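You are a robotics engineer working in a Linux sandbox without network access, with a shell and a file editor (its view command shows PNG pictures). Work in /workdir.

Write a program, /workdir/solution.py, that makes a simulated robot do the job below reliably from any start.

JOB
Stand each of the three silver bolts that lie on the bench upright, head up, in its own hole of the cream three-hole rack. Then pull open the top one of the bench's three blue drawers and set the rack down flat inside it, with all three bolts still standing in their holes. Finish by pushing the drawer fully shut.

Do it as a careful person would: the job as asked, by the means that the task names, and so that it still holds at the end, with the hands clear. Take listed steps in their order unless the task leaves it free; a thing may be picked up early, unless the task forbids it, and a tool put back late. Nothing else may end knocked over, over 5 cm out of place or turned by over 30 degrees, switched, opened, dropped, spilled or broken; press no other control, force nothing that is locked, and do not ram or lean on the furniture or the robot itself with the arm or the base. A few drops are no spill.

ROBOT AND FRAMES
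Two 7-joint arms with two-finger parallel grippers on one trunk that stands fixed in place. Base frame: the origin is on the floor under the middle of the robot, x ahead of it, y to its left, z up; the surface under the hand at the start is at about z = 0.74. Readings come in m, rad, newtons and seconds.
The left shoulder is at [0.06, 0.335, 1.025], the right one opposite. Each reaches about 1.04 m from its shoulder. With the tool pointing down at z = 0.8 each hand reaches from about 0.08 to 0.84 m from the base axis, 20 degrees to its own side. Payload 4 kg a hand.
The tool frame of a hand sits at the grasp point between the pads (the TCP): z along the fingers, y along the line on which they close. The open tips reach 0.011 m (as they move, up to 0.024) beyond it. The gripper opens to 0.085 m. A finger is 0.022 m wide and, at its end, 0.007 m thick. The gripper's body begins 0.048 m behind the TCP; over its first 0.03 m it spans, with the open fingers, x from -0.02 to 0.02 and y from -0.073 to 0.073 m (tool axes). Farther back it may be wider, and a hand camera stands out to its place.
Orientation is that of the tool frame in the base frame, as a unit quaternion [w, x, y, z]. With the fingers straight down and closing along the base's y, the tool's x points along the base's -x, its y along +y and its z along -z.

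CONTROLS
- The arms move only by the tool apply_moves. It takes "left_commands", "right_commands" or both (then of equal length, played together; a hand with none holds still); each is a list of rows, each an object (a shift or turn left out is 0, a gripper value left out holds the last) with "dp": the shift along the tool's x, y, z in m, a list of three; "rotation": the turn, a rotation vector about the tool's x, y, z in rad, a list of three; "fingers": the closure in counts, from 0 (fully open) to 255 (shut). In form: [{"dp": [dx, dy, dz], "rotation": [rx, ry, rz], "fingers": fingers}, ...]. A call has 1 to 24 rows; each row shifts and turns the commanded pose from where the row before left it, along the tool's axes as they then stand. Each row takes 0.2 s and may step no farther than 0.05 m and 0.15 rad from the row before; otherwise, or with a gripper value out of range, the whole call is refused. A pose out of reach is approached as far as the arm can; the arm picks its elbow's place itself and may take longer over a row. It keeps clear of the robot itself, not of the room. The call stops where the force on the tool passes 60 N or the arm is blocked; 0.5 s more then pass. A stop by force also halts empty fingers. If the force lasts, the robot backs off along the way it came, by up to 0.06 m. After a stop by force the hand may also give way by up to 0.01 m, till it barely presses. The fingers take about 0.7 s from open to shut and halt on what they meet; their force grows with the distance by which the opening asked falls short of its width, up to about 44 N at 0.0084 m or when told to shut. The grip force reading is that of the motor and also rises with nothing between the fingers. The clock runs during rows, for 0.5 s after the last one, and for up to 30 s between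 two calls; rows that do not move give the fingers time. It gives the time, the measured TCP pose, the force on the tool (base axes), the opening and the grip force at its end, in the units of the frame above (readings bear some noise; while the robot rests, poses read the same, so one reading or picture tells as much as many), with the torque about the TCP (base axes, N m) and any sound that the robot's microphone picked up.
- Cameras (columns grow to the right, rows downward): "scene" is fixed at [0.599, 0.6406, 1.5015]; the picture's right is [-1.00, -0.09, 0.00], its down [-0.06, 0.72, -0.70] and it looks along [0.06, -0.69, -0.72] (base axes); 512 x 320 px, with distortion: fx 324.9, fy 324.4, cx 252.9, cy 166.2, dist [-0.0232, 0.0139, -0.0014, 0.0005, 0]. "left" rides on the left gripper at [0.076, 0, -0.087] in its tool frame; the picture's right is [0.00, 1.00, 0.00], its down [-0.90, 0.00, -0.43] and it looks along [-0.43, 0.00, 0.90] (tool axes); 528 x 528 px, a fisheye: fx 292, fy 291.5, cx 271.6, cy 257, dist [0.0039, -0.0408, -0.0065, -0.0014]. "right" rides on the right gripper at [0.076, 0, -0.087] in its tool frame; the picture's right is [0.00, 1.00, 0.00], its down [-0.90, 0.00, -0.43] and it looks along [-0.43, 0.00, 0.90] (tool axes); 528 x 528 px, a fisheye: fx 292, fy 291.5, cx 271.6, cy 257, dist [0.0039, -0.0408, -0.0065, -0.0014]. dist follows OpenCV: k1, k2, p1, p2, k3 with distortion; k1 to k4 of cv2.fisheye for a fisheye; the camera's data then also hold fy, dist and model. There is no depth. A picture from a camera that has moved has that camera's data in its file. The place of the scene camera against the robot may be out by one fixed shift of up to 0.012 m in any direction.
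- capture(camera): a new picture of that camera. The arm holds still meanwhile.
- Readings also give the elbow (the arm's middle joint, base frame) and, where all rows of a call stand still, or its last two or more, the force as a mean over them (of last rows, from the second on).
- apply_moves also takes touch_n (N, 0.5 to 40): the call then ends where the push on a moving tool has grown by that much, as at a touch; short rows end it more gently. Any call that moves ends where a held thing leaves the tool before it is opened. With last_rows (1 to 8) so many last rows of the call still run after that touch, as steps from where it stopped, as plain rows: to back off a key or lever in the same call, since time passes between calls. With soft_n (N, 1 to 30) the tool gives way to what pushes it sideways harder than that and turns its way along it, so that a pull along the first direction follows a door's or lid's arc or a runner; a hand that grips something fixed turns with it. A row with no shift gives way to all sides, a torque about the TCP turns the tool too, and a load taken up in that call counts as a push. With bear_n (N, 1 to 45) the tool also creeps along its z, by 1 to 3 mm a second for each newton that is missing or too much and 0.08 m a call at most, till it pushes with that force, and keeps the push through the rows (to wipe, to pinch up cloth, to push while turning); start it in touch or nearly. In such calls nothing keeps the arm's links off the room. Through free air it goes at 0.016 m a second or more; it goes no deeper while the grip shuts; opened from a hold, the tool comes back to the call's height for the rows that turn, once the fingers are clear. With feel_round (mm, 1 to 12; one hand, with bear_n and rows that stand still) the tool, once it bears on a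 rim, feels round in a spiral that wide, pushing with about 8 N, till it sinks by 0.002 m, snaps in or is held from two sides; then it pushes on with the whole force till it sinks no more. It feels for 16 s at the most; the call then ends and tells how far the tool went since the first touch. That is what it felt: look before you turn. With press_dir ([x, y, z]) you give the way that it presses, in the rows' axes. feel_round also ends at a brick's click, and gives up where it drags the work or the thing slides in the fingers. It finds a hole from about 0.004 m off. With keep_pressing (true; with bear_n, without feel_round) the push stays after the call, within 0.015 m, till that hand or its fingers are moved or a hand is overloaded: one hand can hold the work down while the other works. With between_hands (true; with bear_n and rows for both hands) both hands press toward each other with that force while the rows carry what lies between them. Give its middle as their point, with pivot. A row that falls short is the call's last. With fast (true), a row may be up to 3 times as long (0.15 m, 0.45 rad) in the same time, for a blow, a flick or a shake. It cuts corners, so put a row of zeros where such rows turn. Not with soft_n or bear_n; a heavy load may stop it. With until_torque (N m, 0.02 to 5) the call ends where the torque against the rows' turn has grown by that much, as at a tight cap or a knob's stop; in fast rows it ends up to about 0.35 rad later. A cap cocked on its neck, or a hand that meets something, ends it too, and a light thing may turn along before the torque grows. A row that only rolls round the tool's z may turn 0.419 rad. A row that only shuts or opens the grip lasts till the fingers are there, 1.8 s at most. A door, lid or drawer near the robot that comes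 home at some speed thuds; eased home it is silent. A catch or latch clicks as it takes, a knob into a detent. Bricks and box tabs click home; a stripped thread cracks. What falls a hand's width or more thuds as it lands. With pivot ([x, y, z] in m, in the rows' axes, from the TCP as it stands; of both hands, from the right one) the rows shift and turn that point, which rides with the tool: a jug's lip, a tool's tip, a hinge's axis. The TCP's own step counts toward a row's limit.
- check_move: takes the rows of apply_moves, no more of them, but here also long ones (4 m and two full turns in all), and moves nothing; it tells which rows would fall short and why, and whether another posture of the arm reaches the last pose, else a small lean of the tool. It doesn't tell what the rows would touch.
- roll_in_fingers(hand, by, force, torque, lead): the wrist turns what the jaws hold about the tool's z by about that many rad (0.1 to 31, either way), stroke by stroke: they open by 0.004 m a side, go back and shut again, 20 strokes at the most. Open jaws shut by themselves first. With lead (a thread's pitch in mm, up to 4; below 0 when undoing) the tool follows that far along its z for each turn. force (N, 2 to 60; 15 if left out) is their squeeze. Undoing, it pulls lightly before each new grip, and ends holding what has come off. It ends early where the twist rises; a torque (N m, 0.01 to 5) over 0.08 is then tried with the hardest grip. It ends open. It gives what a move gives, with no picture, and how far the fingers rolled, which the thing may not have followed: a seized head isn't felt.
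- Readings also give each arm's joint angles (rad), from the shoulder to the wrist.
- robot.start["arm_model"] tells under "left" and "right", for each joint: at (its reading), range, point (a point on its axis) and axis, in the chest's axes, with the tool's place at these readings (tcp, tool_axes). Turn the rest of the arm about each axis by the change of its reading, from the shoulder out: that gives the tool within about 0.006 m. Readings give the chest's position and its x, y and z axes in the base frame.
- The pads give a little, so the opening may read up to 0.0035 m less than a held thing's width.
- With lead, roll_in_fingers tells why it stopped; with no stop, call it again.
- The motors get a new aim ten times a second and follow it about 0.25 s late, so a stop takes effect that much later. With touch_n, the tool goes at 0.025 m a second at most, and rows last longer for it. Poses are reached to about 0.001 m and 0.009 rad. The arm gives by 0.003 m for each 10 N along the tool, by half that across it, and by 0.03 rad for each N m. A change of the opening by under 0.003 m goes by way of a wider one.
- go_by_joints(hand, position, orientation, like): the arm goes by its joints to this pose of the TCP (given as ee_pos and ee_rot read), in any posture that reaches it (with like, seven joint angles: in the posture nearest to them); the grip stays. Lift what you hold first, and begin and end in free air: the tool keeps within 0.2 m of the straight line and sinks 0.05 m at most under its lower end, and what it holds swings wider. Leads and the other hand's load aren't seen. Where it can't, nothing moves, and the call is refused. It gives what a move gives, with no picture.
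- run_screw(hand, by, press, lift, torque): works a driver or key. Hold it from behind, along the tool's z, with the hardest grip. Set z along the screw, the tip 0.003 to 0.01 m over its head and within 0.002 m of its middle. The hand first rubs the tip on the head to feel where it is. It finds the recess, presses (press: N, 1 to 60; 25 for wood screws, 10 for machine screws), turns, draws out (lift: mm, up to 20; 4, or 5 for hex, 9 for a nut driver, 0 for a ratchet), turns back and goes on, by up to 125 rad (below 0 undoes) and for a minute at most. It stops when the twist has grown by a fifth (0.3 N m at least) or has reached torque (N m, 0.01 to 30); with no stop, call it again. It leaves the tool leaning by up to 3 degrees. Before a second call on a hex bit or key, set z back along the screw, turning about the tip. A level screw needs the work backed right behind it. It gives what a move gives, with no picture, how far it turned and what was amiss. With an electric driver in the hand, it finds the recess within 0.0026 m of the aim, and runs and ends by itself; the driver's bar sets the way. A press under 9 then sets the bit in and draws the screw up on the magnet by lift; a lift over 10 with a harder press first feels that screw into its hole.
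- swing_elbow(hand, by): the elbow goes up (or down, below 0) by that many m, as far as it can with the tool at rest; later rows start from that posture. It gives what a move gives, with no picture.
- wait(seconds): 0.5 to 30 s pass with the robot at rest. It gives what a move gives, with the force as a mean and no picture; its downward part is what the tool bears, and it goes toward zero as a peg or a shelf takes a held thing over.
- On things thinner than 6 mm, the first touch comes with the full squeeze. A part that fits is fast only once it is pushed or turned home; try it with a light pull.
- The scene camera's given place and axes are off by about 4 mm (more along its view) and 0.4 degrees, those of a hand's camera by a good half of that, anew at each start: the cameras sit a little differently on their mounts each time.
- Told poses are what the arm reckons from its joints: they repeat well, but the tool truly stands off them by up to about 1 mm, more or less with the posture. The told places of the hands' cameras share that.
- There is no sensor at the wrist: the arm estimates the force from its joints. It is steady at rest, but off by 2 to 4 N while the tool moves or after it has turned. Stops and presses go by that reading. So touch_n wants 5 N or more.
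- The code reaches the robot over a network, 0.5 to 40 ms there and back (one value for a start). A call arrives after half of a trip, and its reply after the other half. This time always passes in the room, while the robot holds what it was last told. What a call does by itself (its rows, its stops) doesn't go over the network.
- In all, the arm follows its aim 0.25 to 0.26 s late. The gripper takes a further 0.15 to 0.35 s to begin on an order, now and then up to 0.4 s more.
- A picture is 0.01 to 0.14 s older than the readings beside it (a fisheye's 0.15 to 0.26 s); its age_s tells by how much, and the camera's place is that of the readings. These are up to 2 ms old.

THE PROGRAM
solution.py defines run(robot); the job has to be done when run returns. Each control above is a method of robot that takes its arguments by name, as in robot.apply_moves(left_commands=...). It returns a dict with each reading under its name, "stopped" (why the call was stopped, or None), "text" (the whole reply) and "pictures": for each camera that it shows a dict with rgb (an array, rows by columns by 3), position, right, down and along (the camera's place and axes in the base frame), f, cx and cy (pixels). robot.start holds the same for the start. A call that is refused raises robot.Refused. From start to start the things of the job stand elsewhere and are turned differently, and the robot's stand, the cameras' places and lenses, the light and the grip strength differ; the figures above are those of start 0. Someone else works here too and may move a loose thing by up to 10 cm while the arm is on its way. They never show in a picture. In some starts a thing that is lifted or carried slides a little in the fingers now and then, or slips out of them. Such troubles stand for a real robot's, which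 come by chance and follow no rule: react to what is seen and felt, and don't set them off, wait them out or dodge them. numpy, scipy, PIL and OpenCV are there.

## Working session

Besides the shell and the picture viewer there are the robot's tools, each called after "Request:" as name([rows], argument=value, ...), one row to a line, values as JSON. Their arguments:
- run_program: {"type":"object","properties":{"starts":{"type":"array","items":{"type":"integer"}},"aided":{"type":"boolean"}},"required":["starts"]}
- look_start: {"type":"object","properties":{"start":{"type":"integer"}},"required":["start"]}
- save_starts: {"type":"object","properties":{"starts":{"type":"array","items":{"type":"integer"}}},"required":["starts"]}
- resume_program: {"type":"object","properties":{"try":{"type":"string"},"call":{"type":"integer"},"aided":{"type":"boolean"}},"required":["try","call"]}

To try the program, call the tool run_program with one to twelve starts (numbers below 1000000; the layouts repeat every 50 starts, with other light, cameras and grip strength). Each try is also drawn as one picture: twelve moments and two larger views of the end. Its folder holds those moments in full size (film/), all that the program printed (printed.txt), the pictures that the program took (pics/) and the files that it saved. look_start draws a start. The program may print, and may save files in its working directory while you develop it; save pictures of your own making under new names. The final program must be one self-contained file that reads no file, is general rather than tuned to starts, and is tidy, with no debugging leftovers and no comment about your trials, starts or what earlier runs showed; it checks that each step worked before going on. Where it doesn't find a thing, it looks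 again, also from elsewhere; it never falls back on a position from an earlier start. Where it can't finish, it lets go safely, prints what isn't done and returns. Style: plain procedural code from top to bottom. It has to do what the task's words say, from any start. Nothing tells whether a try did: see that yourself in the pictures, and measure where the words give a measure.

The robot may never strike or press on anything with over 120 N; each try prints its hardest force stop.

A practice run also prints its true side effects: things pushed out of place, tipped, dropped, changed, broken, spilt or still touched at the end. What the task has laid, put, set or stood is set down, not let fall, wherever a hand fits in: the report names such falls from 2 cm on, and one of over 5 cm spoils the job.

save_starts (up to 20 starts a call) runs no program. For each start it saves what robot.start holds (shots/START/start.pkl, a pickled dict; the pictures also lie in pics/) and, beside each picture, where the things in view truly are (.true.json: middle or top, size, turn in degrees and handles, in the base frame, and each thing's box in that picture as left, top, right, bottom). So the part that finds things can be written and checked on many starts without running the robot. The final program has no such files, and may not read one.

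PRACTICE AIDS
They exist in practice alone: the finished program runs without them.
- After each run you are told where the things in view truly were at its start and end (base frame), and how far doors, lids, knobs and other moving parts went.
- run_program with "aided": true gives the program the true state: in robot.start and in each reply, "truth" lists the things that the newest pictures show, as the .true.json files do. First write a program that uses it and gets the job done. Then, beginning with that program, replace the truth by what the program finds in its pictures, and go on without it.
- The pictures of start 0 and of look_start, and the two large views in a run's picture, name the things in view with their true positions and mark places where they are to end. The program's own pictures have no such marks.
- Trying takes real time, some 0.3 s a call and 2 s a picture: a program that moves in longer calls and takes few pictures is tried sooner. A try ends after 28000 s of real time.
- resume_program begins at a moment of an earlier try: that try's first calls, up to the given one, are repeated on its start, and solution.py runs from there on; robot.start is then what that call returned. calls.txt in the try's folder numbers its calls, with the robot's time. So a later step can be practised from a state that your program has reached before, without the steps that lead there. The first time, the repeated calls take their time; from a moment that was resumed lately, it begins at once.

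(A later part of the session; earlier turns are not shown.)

View /workdir/tmp/m1.png

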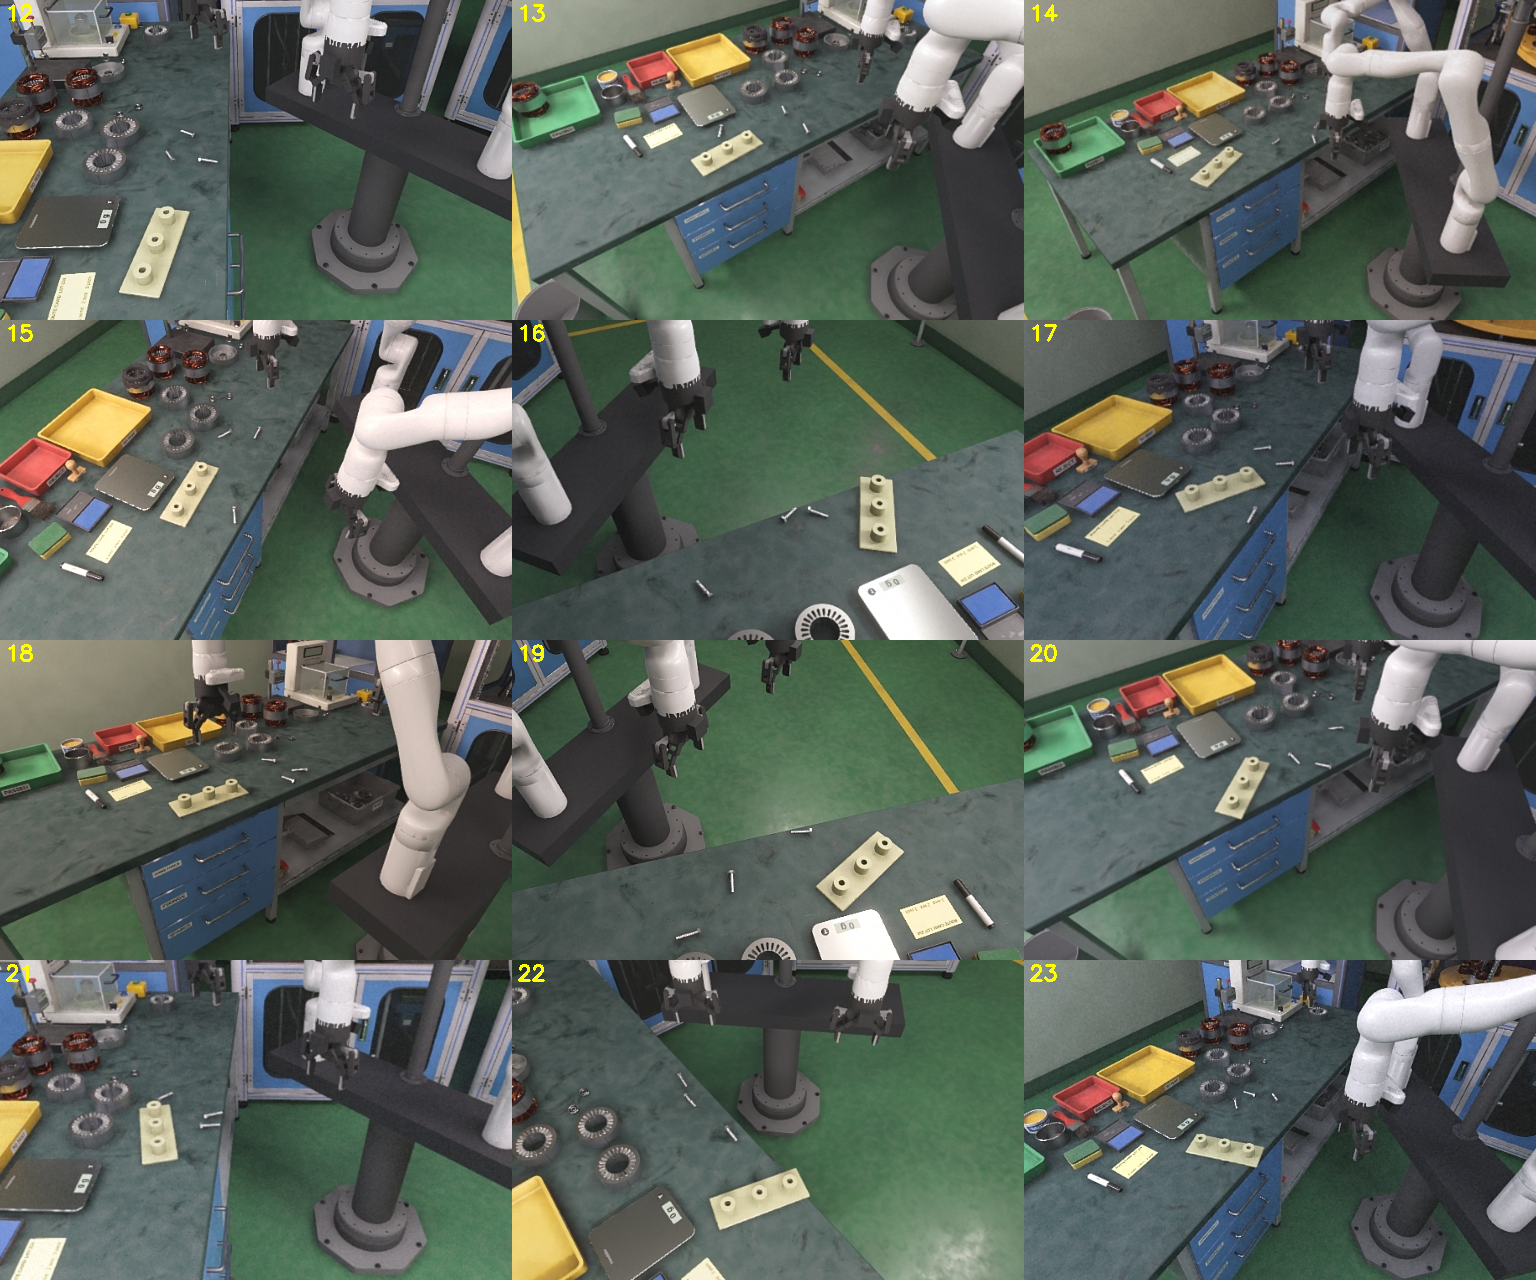

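View /workdir/tmp/m2.png

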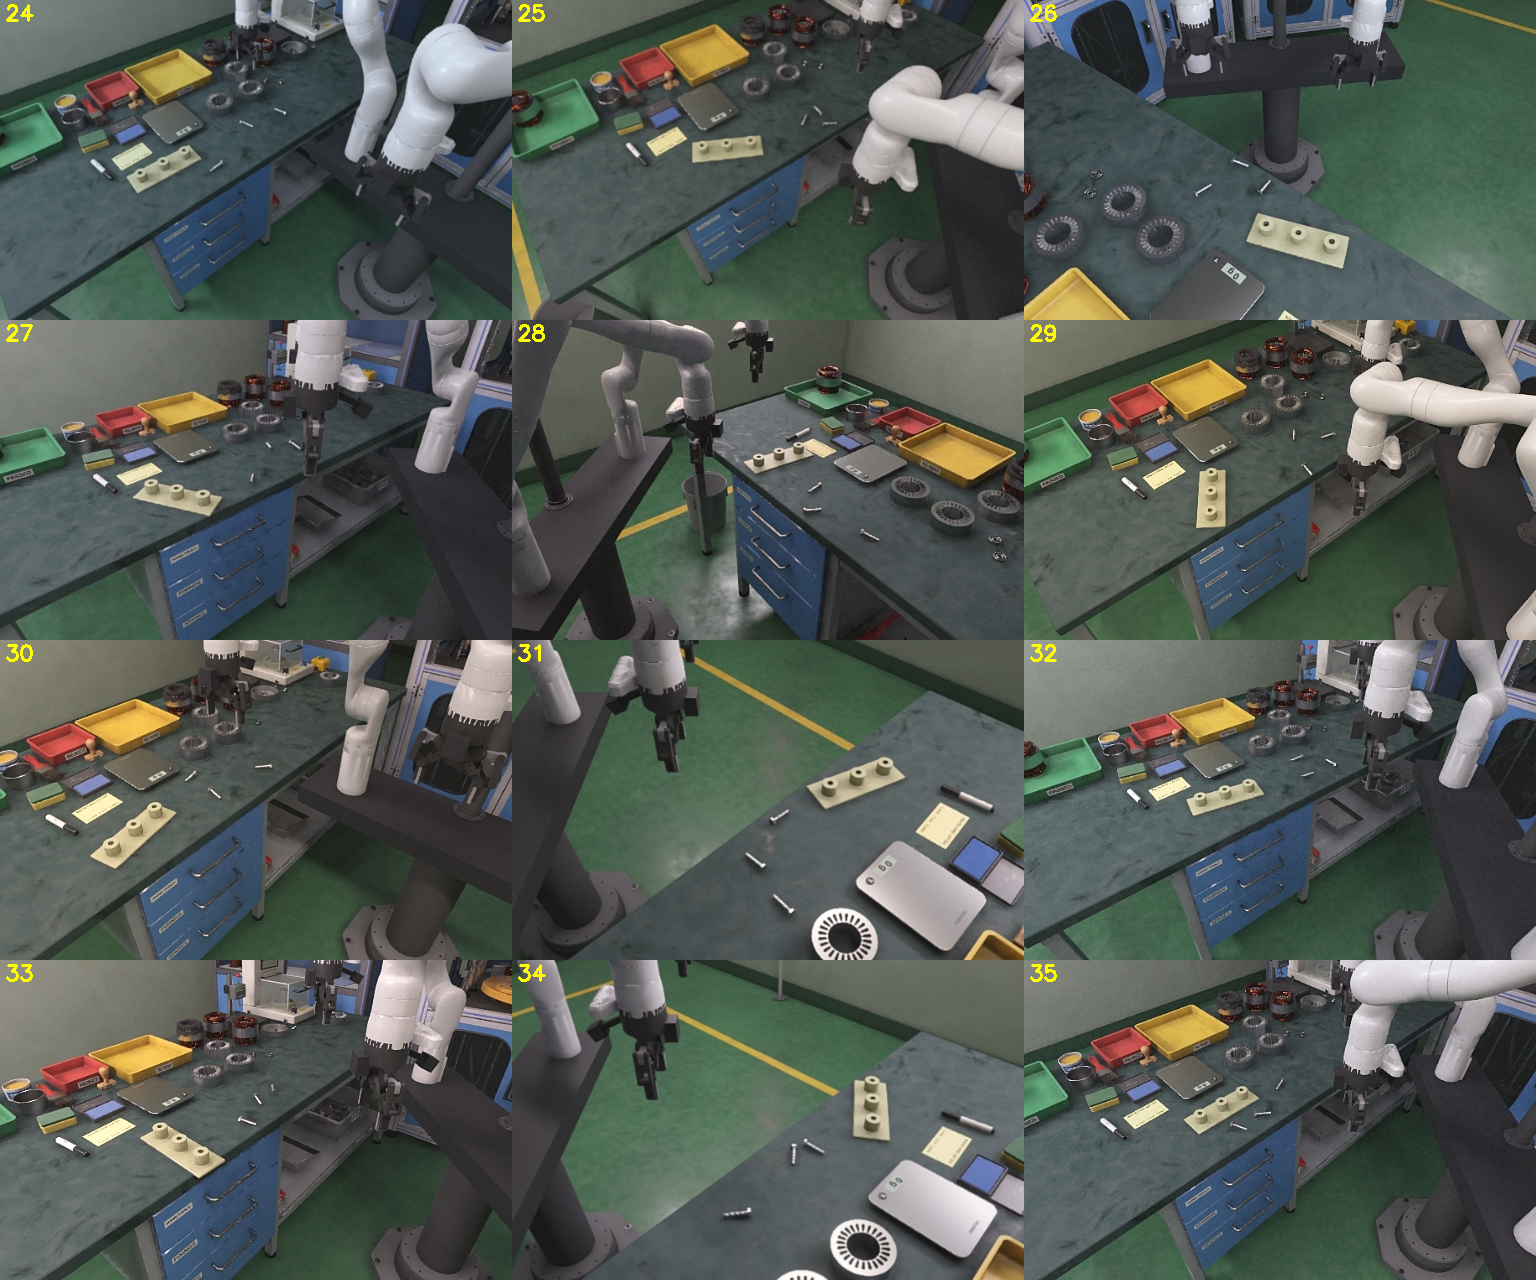

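```bash
cd /workdir; cat > tmp/tab2.py <<'E'
import json,pickle,numpy as np
from collections import defaultdict
D=defaultdict(list)
for i in range(40):
    T={}
    for c in ['scene','left','right']:
        for t in json.load(open(f'shots/{i}/pics/000_{c}.true.json'))['things']:
            T[(t['name'],tuple(t.get('centre',t.get('top'))))]=t
    T=list(T.values())
    d=[t for t in T if 'drawer' in t['name']][0]
    h=np.array(d['handles'][0][:2]); a=-np.array(d['axis'][:2]); a/=np.linalg.norm(a); l=np.array([-a[1],a[0]])
    for t in T:
        p=np.array(t.get('centre',t.get('top')))
        D[t['name']].append((i,round((p[:2]-h)@a,3),round((p[:2]-h)@l,3),p[2],t.get('size')))
    D['robot'].append((i,round(-h@a,3),round(-h@l,3),round(np.degrees(np.arctan2(a[1],a[0]))),None))
for k,v in D.items():
    A=np.array([x[1:4] for x in v])
    print(k,len(v),A.min(0),A.max(0),v[0][4])
print(sorted(set((float(x[3]),float(round(x[1],2)),float(round(x[2],2))) for x in D['robot'])))
for k in ['bare stator core','kitchen scale','ball bearing','marker pen','route card','sponge']:
    print(k,[(x[0],float(x[1]),float(x[2])) for x in D[k]][:14])
E
python3 tmp/tab2.py
```

```text
bolt 120 [ 0.047 -0.474  0.749] [0.265 0.045 0.749] [0.058, 0.02, 0.017]
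first rack hole 40 [ 0.052 -0.194  0.748] [0.253 0.228 0.748] [0.015, 0.015]
second rack hole 40 [ 0.109 -0.276  0.748] [0.235 0.17  0.748] [0.015, 0.015]
third rack hole 40 [ 0.049 -0.358  0.748] [0.274 0.214 0.748] [0.015, 0.015]
top bench drawer 40 [0.214 0.    0.604] [0.215 0.001 0.604] None
rotor rack 40 [ 0.109 -0.276  0.76 ] [0.235 0.17  0.76 ] [0.09, 0.25, 0.04]
bare stator core 26 [ 0.371 -0.472  0.76 ] [ 0.534 -0.261  0.76 ] [0.12, 0.12, 0.04]
robot 40 [ -0.647  -0.6   -90.   ] [-0.497  0.35  45.   ] None
ball bearing 19 [ 0.348 -0.944  0.745] [ 0.473 -0.544  0.745] [0.032, 0.032, 0.01]
kitchen scale tare button 8 [ 0.337 -0.115  0.759] [ 0.337 -0.115  0.759] None
kitchen scale 2 [ 0.423 -0.06   0.749] [ 0.423 -0.06   0.749] [0.17, 0.22, 0.018]
end shield 1 [ 0.508 -0.829  0.755] [ 0.508 -0.829  0.755] [0.128, 0.128, 0.03]
wound stator 2 [ 0.538 -0.65   0.793] [ 0.538 -0.65   0.793] [0.12, 0.12, 0.107]
tester power switch 1 [ 0.538 -1.034  0.803] [ 0.538 -1.034  0.803] None
marker pen 1 [0.363 0.265 0.749] [0.363 0.265 0.749] [0.135, 0.02, 0.018]
route card 1 [0.363 0.151 0.74 ] [0.363 0.151 0.74 ] [0.127, 0.076, 0.0]
sponge 1 [0.513 0.23  0.756] [0.513 0.23  0.756] None
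[(-90.0, -0.5, -0.55), (-90.0, -0.5, -0.5), (-45.0, -0.55, -0.6), (-45.0, -0.55, -0.55), (-45.0, -0.55, -0.5), (-45.0, -0.5, -0.6), (-45.0, -0.5, -0.55), (-45.0, -0.5, -0.5), (-45.0, -0.5, -0.45), (0.0, -0.65, -0.1), (0.0, -0.55, -0.55), (0.0, -0.5, -0.6), (0.0, -0.5, -0.55), (45.0, -0.5, 0.35)]
bare stator core [(0, 0.371, -0.421), (6, 0.371, -0.421), (6, 0.381, -0.261), (6, 0.534, -0.472), (8, 0.371, -0.421), (9, 0.371, -0.421), (10, 0.371, -0.421), (10, 0.382, -0.262), (11, 0.381, -0.262), (12, 0.371, -0.421), (13, 0.371, -0.421), (14, 0.371, -0.421), (15, 0.371, -0.421), (15, 0.381, -0.261)]
kitchen scale [(11, 0.423, -0.06), (24, 0.423, -0.06)]
ball bearing [(6, 0.348, -0.59), (6, 0.403, -0.544), (10, 0.349, -0.59), (13, 0.348, -0.59), (13, 0.403, -0.544), (15, 0.348, -0.59), (15, 0.403, -0.544), (21, 0.348, -0.59), (21, 0.402, -0.545), (23, 0.348, -0.59), (23, 0.473, -0.944), (23, 0.403, -0.544), (24, 0.403, -0.545), (24, 0.348, -0.59)]
marker pen [(28, 0.363, 0.265)]
route card [(28, 0.363, 0.151)]
sponge [(28, 0.513, 0.23)]
```

```bash
cd /workdir; cat > xlib.py <<'E'
import numpy as np, cv2, pickle
from scipy.spatial.transform import Rotation as Rot
S={}
def note(r):
    S.update({k:v for k,v in r.items() if k!='pictures'}); return r
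def pose(h):
    q=S[h+'_ee_rot']; return np.array(S[h+'_ee_pos']), Rot.from_quat([q[1],q[2],q[3],q[0]]).as_matrix()
def quat(R):
    q=Rot.from_matrix(R).as_quat(); return [float(q[3]),float(q[0]),float(q[1]),float(q[2])]
def frame(z,x):
    z=np.array(z,float); z/=np.linalg.norm(z); x=np.array(x,float); x-=z*(x@z); x/=np.linalg.norm(x)
    return np.column_stack([x,np.cross(z,x),z])
def rows_to(p0,R0,p1,R1,step=0.04,turn=0.14):
    rv=Rot.from_matrix(R0.T@R1).as_rotvec()
    n=max(1,int(np.ceil(max(np.linalg.norm(p1-p0)/step,np.linalg.norm(rv)/turn))))
    out=[];R=R0
    for i in range(n):
        out.append({'dp':(R.T@(p1-p0)/n).tolist(),'rotation':(rv/n).tolist()}); R=R@Rot.from_rotvec(rv/n).as_matrix()
    return out
def move(robot,h,p,R=None,step=0.04,**kw):
    p0,R0=pose(h); R=R0 if R is None else R
    rows=rows_to(p0,R0,np.array(p,float),R,step)
    for i in range(0,len(rows),24):
        r=note(robot.apply_moves(**{h+'_commands':rows[i:i+24]},**kw))
        if r['stopped']: print('STOP',r['stopped']); break
    p1,R1=pose(h)
    print('move',h,np.round(p,4),'err',np.round(p1-p,4),np.round(Rot.from_matrix(R.T@R1).as_rotvec(),4),'F',S[h+'_wrist_force'],'t',S['clock'],'pics',list(r.get('pictures',{})))
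    return r
def grip(robot,h,c):
    r=note(robot.apply_moves(**{h+'_commands':[{'fingers':c}]})); print('grip',c,S[h+'_opening'],S[h+'_finger_force'],S['clock']); return r
N=[0]
def snap(robot,c):
    r=note(robot.capture(camera=c)); pickle.dump(r,open(f'snap{N[0]:02d}_{c}.pkl','wb')); N[0]+=1; return r
E
cat xlib.py > solution.py; cat >> solution.py <<'E'
def run(robot):
    note(robot.start)
    print([a for a in dir(robot) if not a.startswith('_')])
    D=frame([0,0,-1],[-1,0,0])
    r=move(robot,'right',[0.72,-0.168,0.90],D); print(r['text']); print({k:v for k,v in r.items() if k not in('pictures','text','truth')})
    r=snap(robot,'right'); print(r['text']); print(list(r.keys()))
    move(robot,'right',[0.72,-0.168,0.80],D); snap(robot,'right')
    for c in [50,100,150,200,255,0]:
        grip(robot,'right',c)
        if c in (200,255): snap(robot,'right')
    r=robot.check_move(right_commands=[{'dp':[-0.1,0,0]},{'dp':[-0.1,0,0]},{'dp':[-0.1,0,0]}]); print(r)
    r=robot.check_move(right_commands=[{'dp':[-0.05,0,0]}]); print(r)
    move(robot,'right',[0.5,-0.3,1.0],D)
    move(robot,'left',[0.76,0.183,0.90],D); snap(robot,'left')
    move(robot,'left',[0.76,0.183,0.83],D); snap(robot,'left')
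    move(robot,'left',[0.55,0.1,0.85],D)
    T=frame([1,0,-1],[-1,0,-1])
    move(robot,'left',[0.55,0.1,0.75],frame([0.3,0,-1],[-1,0,0])); snap(robot,'left')
    move(robot,'left',[0.5,0.1,0.9],D)
    T=frame([1,0,-1],[1,0,1])
    r=note(robot.go_by_joints(hand='left',position=[0.55,0.1,0.85],orientation=quat(T))); print(r['text'])
    move(robot,'left',[0.58,0.1,0.71],T); snap(robot,'left'); snap(robot,'scene')
E
```

```text
(no output)
```

Request:
run_program(starts=[4], aided=true)

```text
start 4: the program ran to its end; ended at 29 s after 27 calls; force stops 0; side effects: none; picture: runs/003_start4/film.png
truly, at the start (base frame, m): bolt middle [0.722, -0.168, 0.749], turned 29.0 degrees; first rack hole top [0.793, 0.259, 0.748], turned 154.0 degrees; bolt middle [0.808, -0.273, 0.749], turned 67.0 degrees; second rack hole top [0.756, 0.183, 0.748], turned 154.0 degrees; bolt middle [0.732, -0.066, 0.749], turned 54.0 degrees; third rack hole top [0.719, 0.106, 0.748], turned 154.0 degrees; top bench drawer middle [0.862, 0.1, 0.604], slid to 0.0 (shut 0.0, open 0.42); rotor rack middle [0.756, 0.183, 0.76], turned 154.0 degrees
truly, at the end (base frame, m): bolt middle [0.722, -0.168, 0.749], turned 29.0 degrees; first rack hole top [0.793, 0.259, 0.748], turned 154.0 degrees; bolt middle [0.808, -0.273, 0.749], turned 67.0 degrees; second rack hole top [0.756, 0.183, 0.748], turned 154.0 degrees; bolt middle [0.732, -0.066, 0.749], turned 54.0 degrees; third rack hole top [0.719, 0.106, 0.748], turned 154.0 degrees; top bench drawer middle [0.862, 0.1, 0.604], slid to 0.0 (shut 0.0, open 0.42); rotor rack middle [0.756, 0.183, 0.76], turned 154.0 degrees; middle bench drawer middle [0.86, 0.1, 0.454], slid to 0.0 (shut 0.0, open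 0.42); kitchen scale tare button middle [0.984, -0.015, 0.759], slid to -0.0 (shut 0.0, open 0.002)
truly, parts that move: top bench drawer slides from 0 (shut) to 420 (open) mm: 0 at the start, 0 to 0 on the way, 0 at the end; kitchen scale tare button slides from 0 (shut) to 2 (open) mm: -0 at the start, -0 to -0 on the way, -0 at the end; middle bench drawer slides from 0 (shut) to 420 (open) mm: 0 at the start, 0 to 0 on the way, 0 at the end
5, 0.04], 'yaw': 154.0, 'tilt': 0, 'foot_top_z': [0.74, 0.78]}, {'name': 'kitchen scale tare button', 'centre': [0.984, -0.015, 0.759], 'handles': [[0.984, -0.015, 0.761]], 'moves': 'slides', 'axis': [0.0, 0.0, -1.0], 'now': -0.0, 'shut_open': [0.0, 0.002]}, {'name': 'bare stator core', 'centre': [1.028, -0.162, 0.76], 'size': [0.12, 0.12, 0.04], 'yaw': -12.0, 'tilt': 0, 'foot_top_z': [0.74, 0.78]}, {'name': 'bare stator core', 'centre': [1.017, -0.322, 0.76], 'size': [0.12, 0.12, 0.04], 'yaw': -99.0, 'tilt': 0, 'foot_top_z': [0.74, 0.78]}, {'name': 'kitchen scale', 'centre': [1.07, 0.04, 0.749], 'size': [0.17, 0.22, 0.018], 'yaw': -90.0, 'tilt': 0, 'foot_top_z': [0.74, 0.758]}, {'name': 'ball bearing', 'centre': [0.995, -0.49, 0.745], 'size': [0.032, 0.032, 0.01], 'yaw': 44.0, 'tilt': 0, 'foot_top_z': [0.74, 0.75]}, {'name': 'ball bearing', 'centre': [1.05, -0.445, 0.745], 'size': [0.032, 0.032, 0.01], 'yaw': 176.0, 'tilt': 0, 'foot_top_z': [0.74, 0.75]}], 'pictures': {}}
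move right [ 0.5 -0.3  1. ] err [-0.0003 -0.0012 -0.0002] [0.002 0.    0.   ] F [1.2, 0.6, 0.5] t 13.7 pics []
move left [0.76  0.183 0.9  ] err [-0.0023  0.0002 -0.0006] [ 0.    -0.004  0.004] F [-0.9, -0.1, -0.5] t 16.6 pics []
move left [0.76  0.183 0.83 ] err [ 0.0017 -0.0002  0.0012] [0.    0.006 0.002] F [1.7, -0.8, 0.3] t 17.6 pics []
move left [0.55 0.1  0.85] err [ 0.0002 -0.0014 -0.0008] [-0.004 -0.002 -0.008] F [1.4, 0.2, 0.8] t 19.8 pics []
move left [0.55 0.1  0.75] err [0.0003 0.0002 0.0001] [0.0045 0.0003 0.0034] F [-0.4, -0.2, -0.7] t 21.0 pics []
move left [0.5 0.1 0.9] err [-0.0012 -0.0002 -0.0008] [-0.002 -0.006 -0.002] F [0.7, 0.1, 0.2] t 22.3 pics []
clock: 28.1
left_ee_pos: [0.5499, 0.1, 0.8496]
left_ee_rot: [0.003, 0.924, -0.001, 0.383]
left_wrist_force: [0.7, -3.3, -0.7]
left_torque: [-0.28, 0.12, 0.31]
left_opening: 0.0853
left_finger_force: 0.0
left_joint angles: [0.525, 0.651, -0.237, 2.161, -1.086, -0.679, 0.531]
left_elbow: [0.2829, 0.2081, 1.36]
right_ee_pos: [0.5006, -0.301, 0.9996]
right_ee_rot: [-0.002, 0.0, 1.0, -0.001]
right_wrist_force: [0.0, 1.3, 1.2]
right_torque: [-0.37, 0.13, 0.04]
right_opening: 0.0853
right_finger_force: 0.0
right_joint angles: [-0.433, 0.463, -0.749, 1.548, 0.325, 1.264, 2.777]
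right_elbow: [0.224, -0.413, 1.4029]
chest position: [-0.0, -0.0001, 1.0248]
chest axes: [[1.0, 0.0, 0.0], [0.0, 1.0, 0.0], [0.0, 0.0, 1.0]]
move left [0.58 0.1  0.71] err [0.     0.0008 0.0003] [ 0.0023  0.0005 -0.0055] F [1.4, -2.4, 0.6] t 29.4 pics []
```

```bash
cd /workdir; ls -R runs/003_start4 | head -60; cut -c1-420 runs/003_start4/printed.txt | grep -v '^left_\|^right_\|^chest' | head -40; cat runs/003_start4/calls.txt | cut -c1-150 | head -30
```

```text
runs/003_start4:
calls.txt
film
film.png
pics
printed.txt
snap00_right.pkl
snap01_right.pkl
snap02_right.pkl
snap03_right.pkl
snap04_left.pkl
snap05_left.pkl
snap06_left.pkl
snap07_left.pkl
snap08_scene.pkl
solution.py

runs/003_start4/film:
00_0s.png
01_5s.png
02_5s.png
03_11s.png
04_17s.png
05_17s.png
06_22s.png
07_22s.png
08_28s.png
09_29s.png
10_29s.png
11_29s.png

runs/003_start4/pics:
000_left.json
000_left.png
000_right.json
000_right.png
000_scene.json
000_scene.png
002_right.json
002_right.png
004_right.json
004_right.png
010_right.json
010_right.png
012_right.json
012_right.png
020_left.json
020_left.png
022_left.json
022_left.png
025_left.json
025_left.png
031_left.json
031_left.png
032_scene.json
032_scene.png
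['Refused', 'start']
move right [ 0.72  -0.168  0.9  ] err [-0.0004 -0.0003 -0.0006] [0.    0.004 0.   ] F [0.0, 1.2, 0.2] t 1.9 pics []
clock: 1.9
right joints allow a turn about the tool's z of: [6.109, -0.349]
{'stopped': None, 'clock': 1.9, 'left_ee_pos': [0.4942, 0.2265, 1.0363], 'left_ee_rot': [0.001, 0.001, 1.0, 0.001], 'left_wrist_force': [0.8, 1.1, -0.3], 'left_torque': [-0.1, 0.0, -0.1], 'left_opening': 0.0853, 'left_finger_force': 0.1, 'left_joint angles': [-0.29, 0.456, -0.812, 1.452, 0.333, 1.375, 2.608], 'left_elbow': [0.231, 0.389, 1.4049], 'right_ee_pos': [0.7196, -0.1683, 0.8994], 'right_ee_rot': [-0.002, 0.0
taken
['stopped', 'text', 'taken', 'truth', 'pictures']
move right [ 0.72  -0.168  0.8  ] err [ 0.0004 -0.0003  0.0004] [ 0.002 -0.008  0.   ] F [1.0, -0.3, -0.7] t 3.2 pics []
grip 50 0.068 0.0 4.3
grip 100 0.0521 0.1 5.5
grip 150 0.0353 0.1 6.6
grip 200 0.0181 0.1 8.1
grip 255 0.0 31.3 9.4
grip 0 0.0853 0.0 11.3
{'stopped': None, 'text': 'right hand would fall short: row 1, 2, 3 (row 1: joint 4 at its end (1 is at the shoulder); short by 0.046 m and 0.0 rad; no clear posture reaches the last pose from here)', 'right hand would fall short': 'row 1, 2, 3 (row 1: joint 4 at its end (1 is at the shoulder); short by 0.046 m and 0.0 rad; no clear posture reaches the last pose from here)', 'truth': [{'name': 'bolt', 'centre': [0.72
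{'stopped': None, 'text': 'every row is in reach', 'every row is in reach': '', 'truth': [{'name': 'bolt', 'centre': [0.722, -0.168, 0.749], 'size': [0.058, 0.02, 0.017], 'yaw': 29.0, 'tilt': 0, 'foot_top_z': [0.74, 0.757]}, {'name': 'first rack hole', 'top': [0.793, 0.259, 0.748], 'size': [0.015, 0.015], 'yaw': 154.0}, {'name': 'bolt', 'centre': [0.808, -0.273, 0.749], 'size': [0.058, 0.02, 0.017], 'yaw': 67.0, 'til
move right [ 0.5 -0.3  1. ] err [-0.0003 -0.0012 -0.0002] [0.002 0.    0.   ] F [1.2, 0.6, 0.5] t 13.7 pics []
move left [0.76  0.183 0.9  ] err [-0.0023  0.0002 -0.0006] [ 0.    -0.004  0.004] F [-0.9, -0.1, -0.5] t 16.6 pics []
move left [0.76  0.183 0.83 ] err [ 0.0017 -0.0002  0.0012] [0.    0.006 0.002] F [1.7, -0.8, 0.3] t 17.6 pics []
move left [0.55 0.1  0.85] err [ 0.0002 -0.0014 -0.0008] [-0.004 -0.002 -0.008] F [1.4, 0.2, 0.8] t 19.8 pics []
move left [0.55 0.1  0.75] err [0.0003 0.0002 0.0001] [0.0045 0.0003 0.0034] F [-0.4, -0.2, -0.7] t 21.0 pics []
move left [0.5 0.1 0.9] err [-0.0012 -0.0002 -0.0008] [-0.002 -0.006 -0.002] F [0.7, 0.1, 0.2] t 22.3 pics []
clock: 28.1
move left [0.58 0.1  0.71] err [0.     0.0008 0.0003] [ 0.0023  0.0005 -0.0055] F [1.4, -2.4, 0.6] t 29.4 pics []
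1 1.9 s apply_moves
2 1.9 s capture
3 3.2 s apply_moves
4 3.2 s capture
5 4.3 s apply_moves
6 5.5 s apply_moves
7 6.6 s apply_moves
8 8.1 s apply_moves
9 8.1 s capture
10 9.4 s apply_moves
11 9.4 s capture
12 11.3 s apply_moves
13 11.3 s check_move
14 11.4 s check_move
15 13.7 s apply_moves
16 16.6 s apply_moves
17 16.6 s capture
18 17.6 s apply_moves
19 17.6 s capture
20 19.8 s apply_moves
21 21.0 s apply_moves
22 21.0 s capture
23 22.3 s apply_moves
24 28.1 s go_by_joints
25 29.4 s apply_moves
26 29.4 s capture
27 29.4 s capture
```

```bash
cd /workdir; cat > mont.py <<'E'
import cv2,sys,numpy as np
def mont(files,out,cols=3,scale=1.0):
    ims=[cv2.imread(f) if isinstance(f,str) else f for f in files]
    H=max(i.shape[0] for i in ims);W=max(i.shape[1] for i in ims)
    o=[]
    for f,i in zip(files,ims):
        c=np.zeros((H,W,3),np.uint8);c[:i.shape[0],:i.shape[1]]=i
        if scale!=1: c=cv2.resize(c,None,fx=scale,fy=scale,interpolation=cv2.INTER_AREA if scale<1 else cv2.INTER_CUBIC)
        if isinstance(f,str): cv2.putText(c,f.split('/')[-1][:-4],(3,14),0,0.5,(0,255,255),1)
        o.append(c)
    while len(o)%cols:o.append(o[0]*0)
    cv2.imwrite(out,np.vstack([np.hstack(o[k:k+cols]) for k in range(0,len(o),cols)]))
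if __name__=='__main__':
    mont(sys.argv[3:],'tmp/m.png',int(sys.argv[1]),float(sys.argv[2]))
E
P=runs/003_start4/pics; python3 mont.py 3 1 $P/002_right.png $P/004_right.png $P/010_right.png $P/020_left.png $P/025_left.png $P/031_left.png
```

```text
(no output)
```

View /workdir/tmp/m.png

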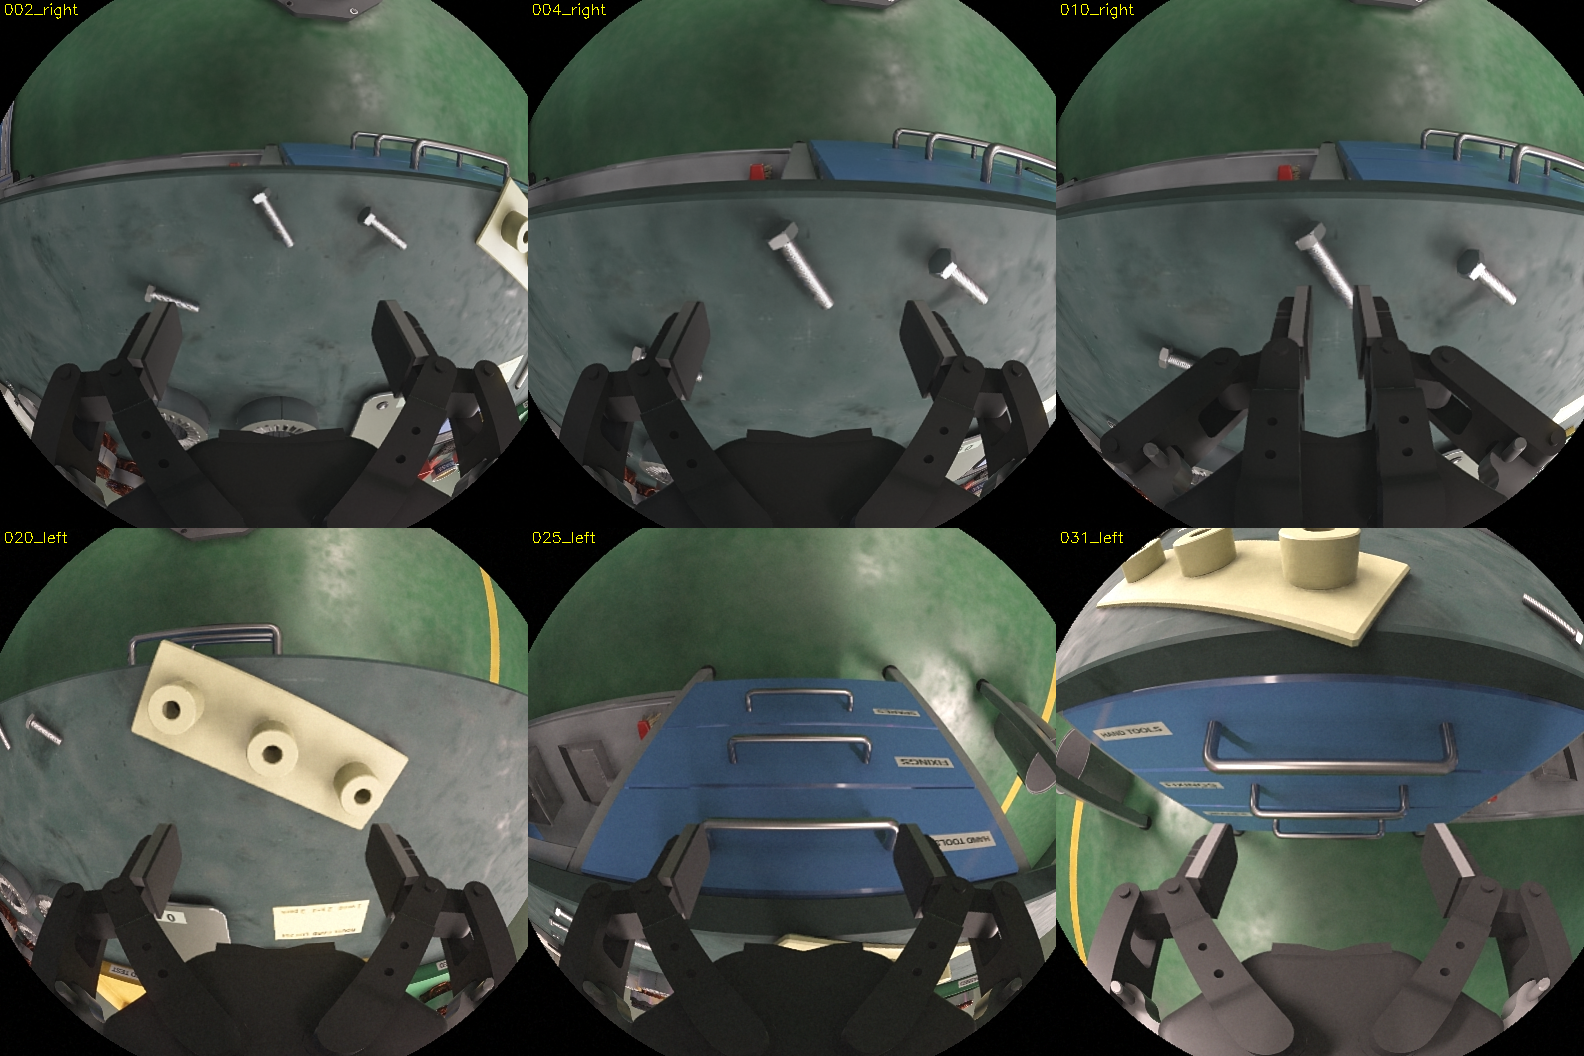

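```bash
cd /workdir; cat xlib.py > solution.py; cat >> solution.py <<'E'
def run(robot):
    note(robot.start)
    D=frame([0,0,-1],[-1,0,0])
    # look at the left gripper with the right camera
    move(robot,'left',[0.5,0.15,1.0],D)
    T=frame([0,1,0.48],[0,0,1])
    r=note(robot.go_by_joints(hand='right',position=[0.5,-0.08,1.08],orientation=quat(T)))
    snap(robot,'right'); print(pose('left'))
    move(robot,'left',[0.5,0.15,1.0],frame([0,0,-1],[0,-1,0])); snap(robot,'right'); print(pose('left'))
    grip(robot,'left',150); snap(robot,'right')
    grip(robot,'left',225); snap(robot,'right')
    move(robot,'left',[0.5,0.15,1.0],D); snap(robot,'right'); print(pose('left'))
    r=note(robot.go_by_joints(hand='right',position=[0.5,-0.3,1.0],orientation=quat(D)))
    a=np.radians(35); z=np.array([np.cos(a),0,-np.sin(a)])
    T=frame(z,[0,1,0]); H=np.array([0.647,0.1,0.645])
    grip(robot,'left',140)
    r=note(robot.go_by_joints(hand='left',position=(H-0.15*z+[0,0,0.05]).tolist(),orientation=quat(T))); print(S['left_joint angles'])
    move(robot,'left',H-0.06*z,T); snap(robot,'left')
    move(robot,'left',H,T,touch_n=8); snap(robot,'left')
    grip(robot,'left',255); snap(robot,'left')
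    for d in [0.02,0.1,0.2,0.3]:
        move(robot,'left',H-[d,0,0],T,step=0.02); print(S['left_joint angles'],S['text'].split('\n')[-1])
    grip(robot,'left',140)
    move(robot,'left',pose('left')[0]-0.05*z,T)
    move(robot,'left',pose('left')[0]+[0.05,0.1,0.3],T)
    move(robot,'left',[0.5,0.4,1.0],T)
    move(robot,'right',[0.55,0.08,0.9],D); snap(robot,'right')
    move(robot,'right',[0.45,-0.05,0.8],D); snap(robot,'right');snap(robot,'scene')
    move(robot,'right',[0.55,0.1,0.7],D); snap(robot,'right')
    grip(robot,'right',255)
    move(robot,'right',[0.55,0.1,0.5],D,touch_n=6); print(pose('right'))
    move(robot,'right',[0.55,0.1,0.85],D)
    move(robot,'right',[0.72,-0.3,0.85],D)
    move(robot,'right',[0.72,-0.3,0.78],D)
    r=move(robot,'right',[0.72,-0.3,0.73],D,touch_n=6); print(r['text'])
    move(robot,'right',[0.72,-0.3,0.85],D)
E
```

```text
(no output)
```

Request:
run_program(starts=[4], aided=true)

```text
start 4: the program crashed; ended at 1 s after 2 calls; force stops 0; side effects: none; picture: runs/004_start4/film.png
truly, at the start (base frame, m): bolt middle [0.722, -0.168, 0.749], turned 29.0 degrees; first rack hole top [0.793, 0.259, 0.748], turned 154.0 degrees; bolt middle [0.808, -0.273, 0.749], turned 67.0 degrees; second rack hole top [0.756, 0.183, 0.748], turned 154.0 degrees; bolt middle [0.732, -0.066, 0.749], turned 54.0 degrees; third rack hole top [0.719, 0.106, 0.748], turned 154.0 degrees; top bench drawer middle [0.862, 0.1, 0.604], slid to 0.0 (shut 0.0, open 0.42); rotor rack middle [0.756, 0.183, 0.76], turned 154.0 degrees
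truly, at the end (base frame, m): bolt middle [0.722, -0.168, 0.749], turned 29.0 degrees; first rack hole top [0.793, 0.259, 0.748], turned 154.0 degrees; bolt middle [0.808, -0.273, 0.749], turned 67.0 degrees; second rack hole top [0.756, 0.183, 0.748], turned 154.0 degrees; bolt middle [0.732, -0.066, 0.749], turned 54.0 degrees; third rack hole top [0.719, 0.106, 0.748], turned 154.0 degrees; top bench drawer middle [0.862, 0.1, 0.604], slid to 0.0 (shut 0.0, open 0.42); rotor rack middle [0.756, 0.183, 0.76], turned 154.0 degrees
truly, parts that move: top bench drawer slides from 0 (shut) to 420 (open) mm: 0 at the start, 0 to 0 on the way, 0 at the end
move left [0.5  0.15 1.  ] err [-0.0003 -0.0002 -0.0003] [-0.004 -0.002  0.   ] F [1.6, 1.2, 0.5] t 1.1 pics []
Traceback (most recent call last):
  File "solution.py", line 40, in run
    r=note(robot.go_by_joints(hand='right',position=[0.5,-0.08,1.08],orientation=quat(T)))
           ~~~~~~~~~~~~~~~~~~^^^^^^^^^^^^^^^^^^^^^^^^^^^^^^^^^^^^^^^^^^^^^^^^^^^^^^^^^^^^
Refused: it found no way there; nothing moved
```

```bash
cd /workdir; python3 - <<'E'
s=open('solution.py').read()
s=s.replace("""    T=frame([0,1,0.48],[0,0,1])
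    r=note(robot.go_by_joints(hand='right',position=[0.5,-0.08,1.08],orientation=quat(T)))
""","""    T=frame([0,0.8,-0.6],[0,-1,0])
    move(robot,'right',[0.5,-0.2,1.1],frame([0,0,-1],[0,-1,0]))
    move(robot,'right',[0.5,-0.02,1.12],T)
""")
s=s.replace("r=note(robot.go_by_joints(hand='right',position=[0.5,-0.3,1.0],orientation=quat(D)))","move(robot,'right',[0.5,-0.3,1.0],D)")
open('solution.py','w').write(s)
E
```

```text
(no output)
```

Request:
run_program(starts=[4], aided=true)

```text
start 4: the program ran to its end; ended at 70 s after 43 calls; force stops 0; side effects: none; picture: runs/005_start4/film.png
truly, at the start (base frame, m): bolt middle [0.722, -0.168, 0.749], turned 29.0 degrees; first rack hole top [0.793, 0.259, 0.748], turned 154.0 degrees; bolt middle [0.808, -0.273, 0.749], turned 67.0 degrees; second rack hole top [0.756, 0.183, 0.748], turned 154.0 degrees; bolt middle [0.732, -0.066, 0.749], turned 54.0 degrees; third rack hole top [0.719, 0.106, 0.748], turned 154.0 degrees; top bench drawer middle [0.862, 0.1, 0.604], slid to 0.0 (shut 0.0, open 0.42); rotor rack middle [0.756, 0.183, 0.76], turned 154.0 degrees
truly, at the end (base frame, m): bolt middle [0.722, -0.168, 0.749], turned 29.0 degrees; first rack hole top [0.793, 0.259, 0.748], turned 154.0 degrees; bolt middle [0.808, -0.273, 0.749], turned 67.0 degrees; second rack hole top [0.756, 0.183, 0.748], turned 154.0 degrees; bolt middle [0.732, -0.066, 0.749], turned 54.0 degrees; third rack hole top [0.719, 0.106, 0.748], turned 154.0 degrees; top bench drawer middle [0.585, 0.1, 0.604], slid to 0.2769 (shut 0.0, open 0.42); rotor rack middle [0.756, 0.183, 0.76], turned 154.0 degrees; top bench drawer top [0.643, 0.1, 0.567], turned 180.0 degrees; bare stator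 core middle [1.017, -0.322, 0.76], turned -99.0 degrees; bare stator core middle [1.028, -0.162, 0.76], turned -12.0 degrees; ball bearing middle [0.995, -0.49, 0.745], turned 44.0 degrees; ball bearing middle [1.05, -0.445, 0.745], turned 176.0 degrees; kitchen scale tare button middle [0.984, -0.015, 0.759], slid to -0.0 (shut 0.0, open 0.002)
truly, parts that move: top bench drawer slides from 0 (shut) to 420 (open) mm: 0 at the start, 0 to 276.9 on the way, 276.9 at the end; middle bench drawer slides from 0 (shut) to 420 (open) mm: 0 at the start, 0 to 0 on the way, 0 at the end; kitchen scale tare button slides from 0 (shut) to 2 (open) mm: -0 at the start, -0 to -0 on the way, -0 at the end; bottom bench drawer slides from 0 (shut) to 420 (open) mm: 0 at the start, 0 to 0 on the way, 0 at the end
 [ 0.001  -0.0003 -0.0016] [0.002 0.006 0.004] F [1.5, 0.2, 0.9] t 50.1 pics []
move right [ 0.45 -0.05  0.8 ] err [0.0468 0.0594 0.046 ] [0.    0.    0.004] F [0.4, -0.5, 0.5] t 51.2 pics []
move right [0.55 0.1  0.7 ] err [ 0.0003  0.0007 -0.0005] [ 0.002  0.004 -0.006] F [0.4, 0.1, 1.1] t 52.8 pics []
grip 255 0.0 33.7 54.9
STOP stopped in row 3 (right hand): the force on the tool changed by as much as was asked; the commanded pose now lies on the row's line, as far along as the tool got
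move right [0.55 0.1  0.5 ] err [-0.0003  0.0004  0.0908] [ 0.002  0.    -0.006] F [-0.3, 0.0, 2.2] t 60.2 pics []
(array([0.5497, 0.1004, 0.5908]), array([[-9.99982e-01, -5.99994e-03,  5.99994e-06],
       [-5.99994e-03,  9.99980e-01, -1.99998e-03],
       [ 5.99994e-06, -1.99998e-03, -9.99998e-01]]))
move right [0.55 0.1  0.85] err [-0.0008 -0.0004 -0.0003] [-0.002 -0.002  0.004] F [-0.6, 2.3, -1.2] t 62.1 pics []
move right [ 0.72 -0.3   0.85] err [-0.0003  0.0001  0.0002] [-0.002 -0.002  0.002] F [-0.9, 1.9, -0.8] t 65.6 pics []
move right [ 0.72 -0.3   0.78] err [ 0.0004  0.0006 -0.0006] [0.004 0.002 0.004] F [0.6, -0.4, -0.3] t 66.7 pics []
STOP stopped in row 2 (right hand): the force on the tool changed by as much as was asked; the commanded pose now lies on the row's line, as far along as the tool got
move right [ 0.72 -0.3   0.73] err [ 0.0003 -0.0001  0.0336] [ 0.004  0.004 -0.006] F [0.8, 0.8, 0.1] t 68.3 pics []
clock: 68.3
left_ee_pos: [0.3405, 0.1238, 0.7375]
left_ee_rot: [0.318, 0.631, 0.628, 0.326]
left_wrist_force: [0.0, -0.4, 0.0]
left_torque: [-0.04, 0.2, -0.06]
left_opening: 0.038
left_finger_force: 0.1
left_joint angles: [0.773, 1.532, -0.824, 2.534, -1.216, -2.047, -1.866]
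left_elbow: [0.3659, 0.042, 1.045]
right_ee_pos: [0.7203, -0.3001, 0.7636]
right_ee_rot: [-0.002, -0.003, 1.0, -0.002]
right_wrist_force: [0.8, 0.8, 0.1]
right_torque: [-0.02, 0.12, 0.01]
right_opening: 0.0
right_finger_force: 33.9
right_joint angles: [-0.3, 1.422, -1.332, 0.871, 1.304, 1.492, 2.604]
right_elbow: [0.454, -0.462, 1.0928]
right joints allow a turn about the tool's z of: [6.283, -0.349]
chest position: [-0.0, -0.0001, 1.0248]
chest axes: [[1.0, 0.0, 0.0], [0.0, 1.0, 0.0], [0.0, 0.0, 1.0]]
stopped in row 2 (right hand): the force on the tool changed by as much as was asked; the commanded pose now lies on the row's line, as far along as the tool got
move right [ 0.72 -0.3   0.85] err [-0.0008  0.0003 -0.0001] [-0.002 -0.002  0.004] F [-0.4, 1.1, -0.7] t 69.6 pics []
```

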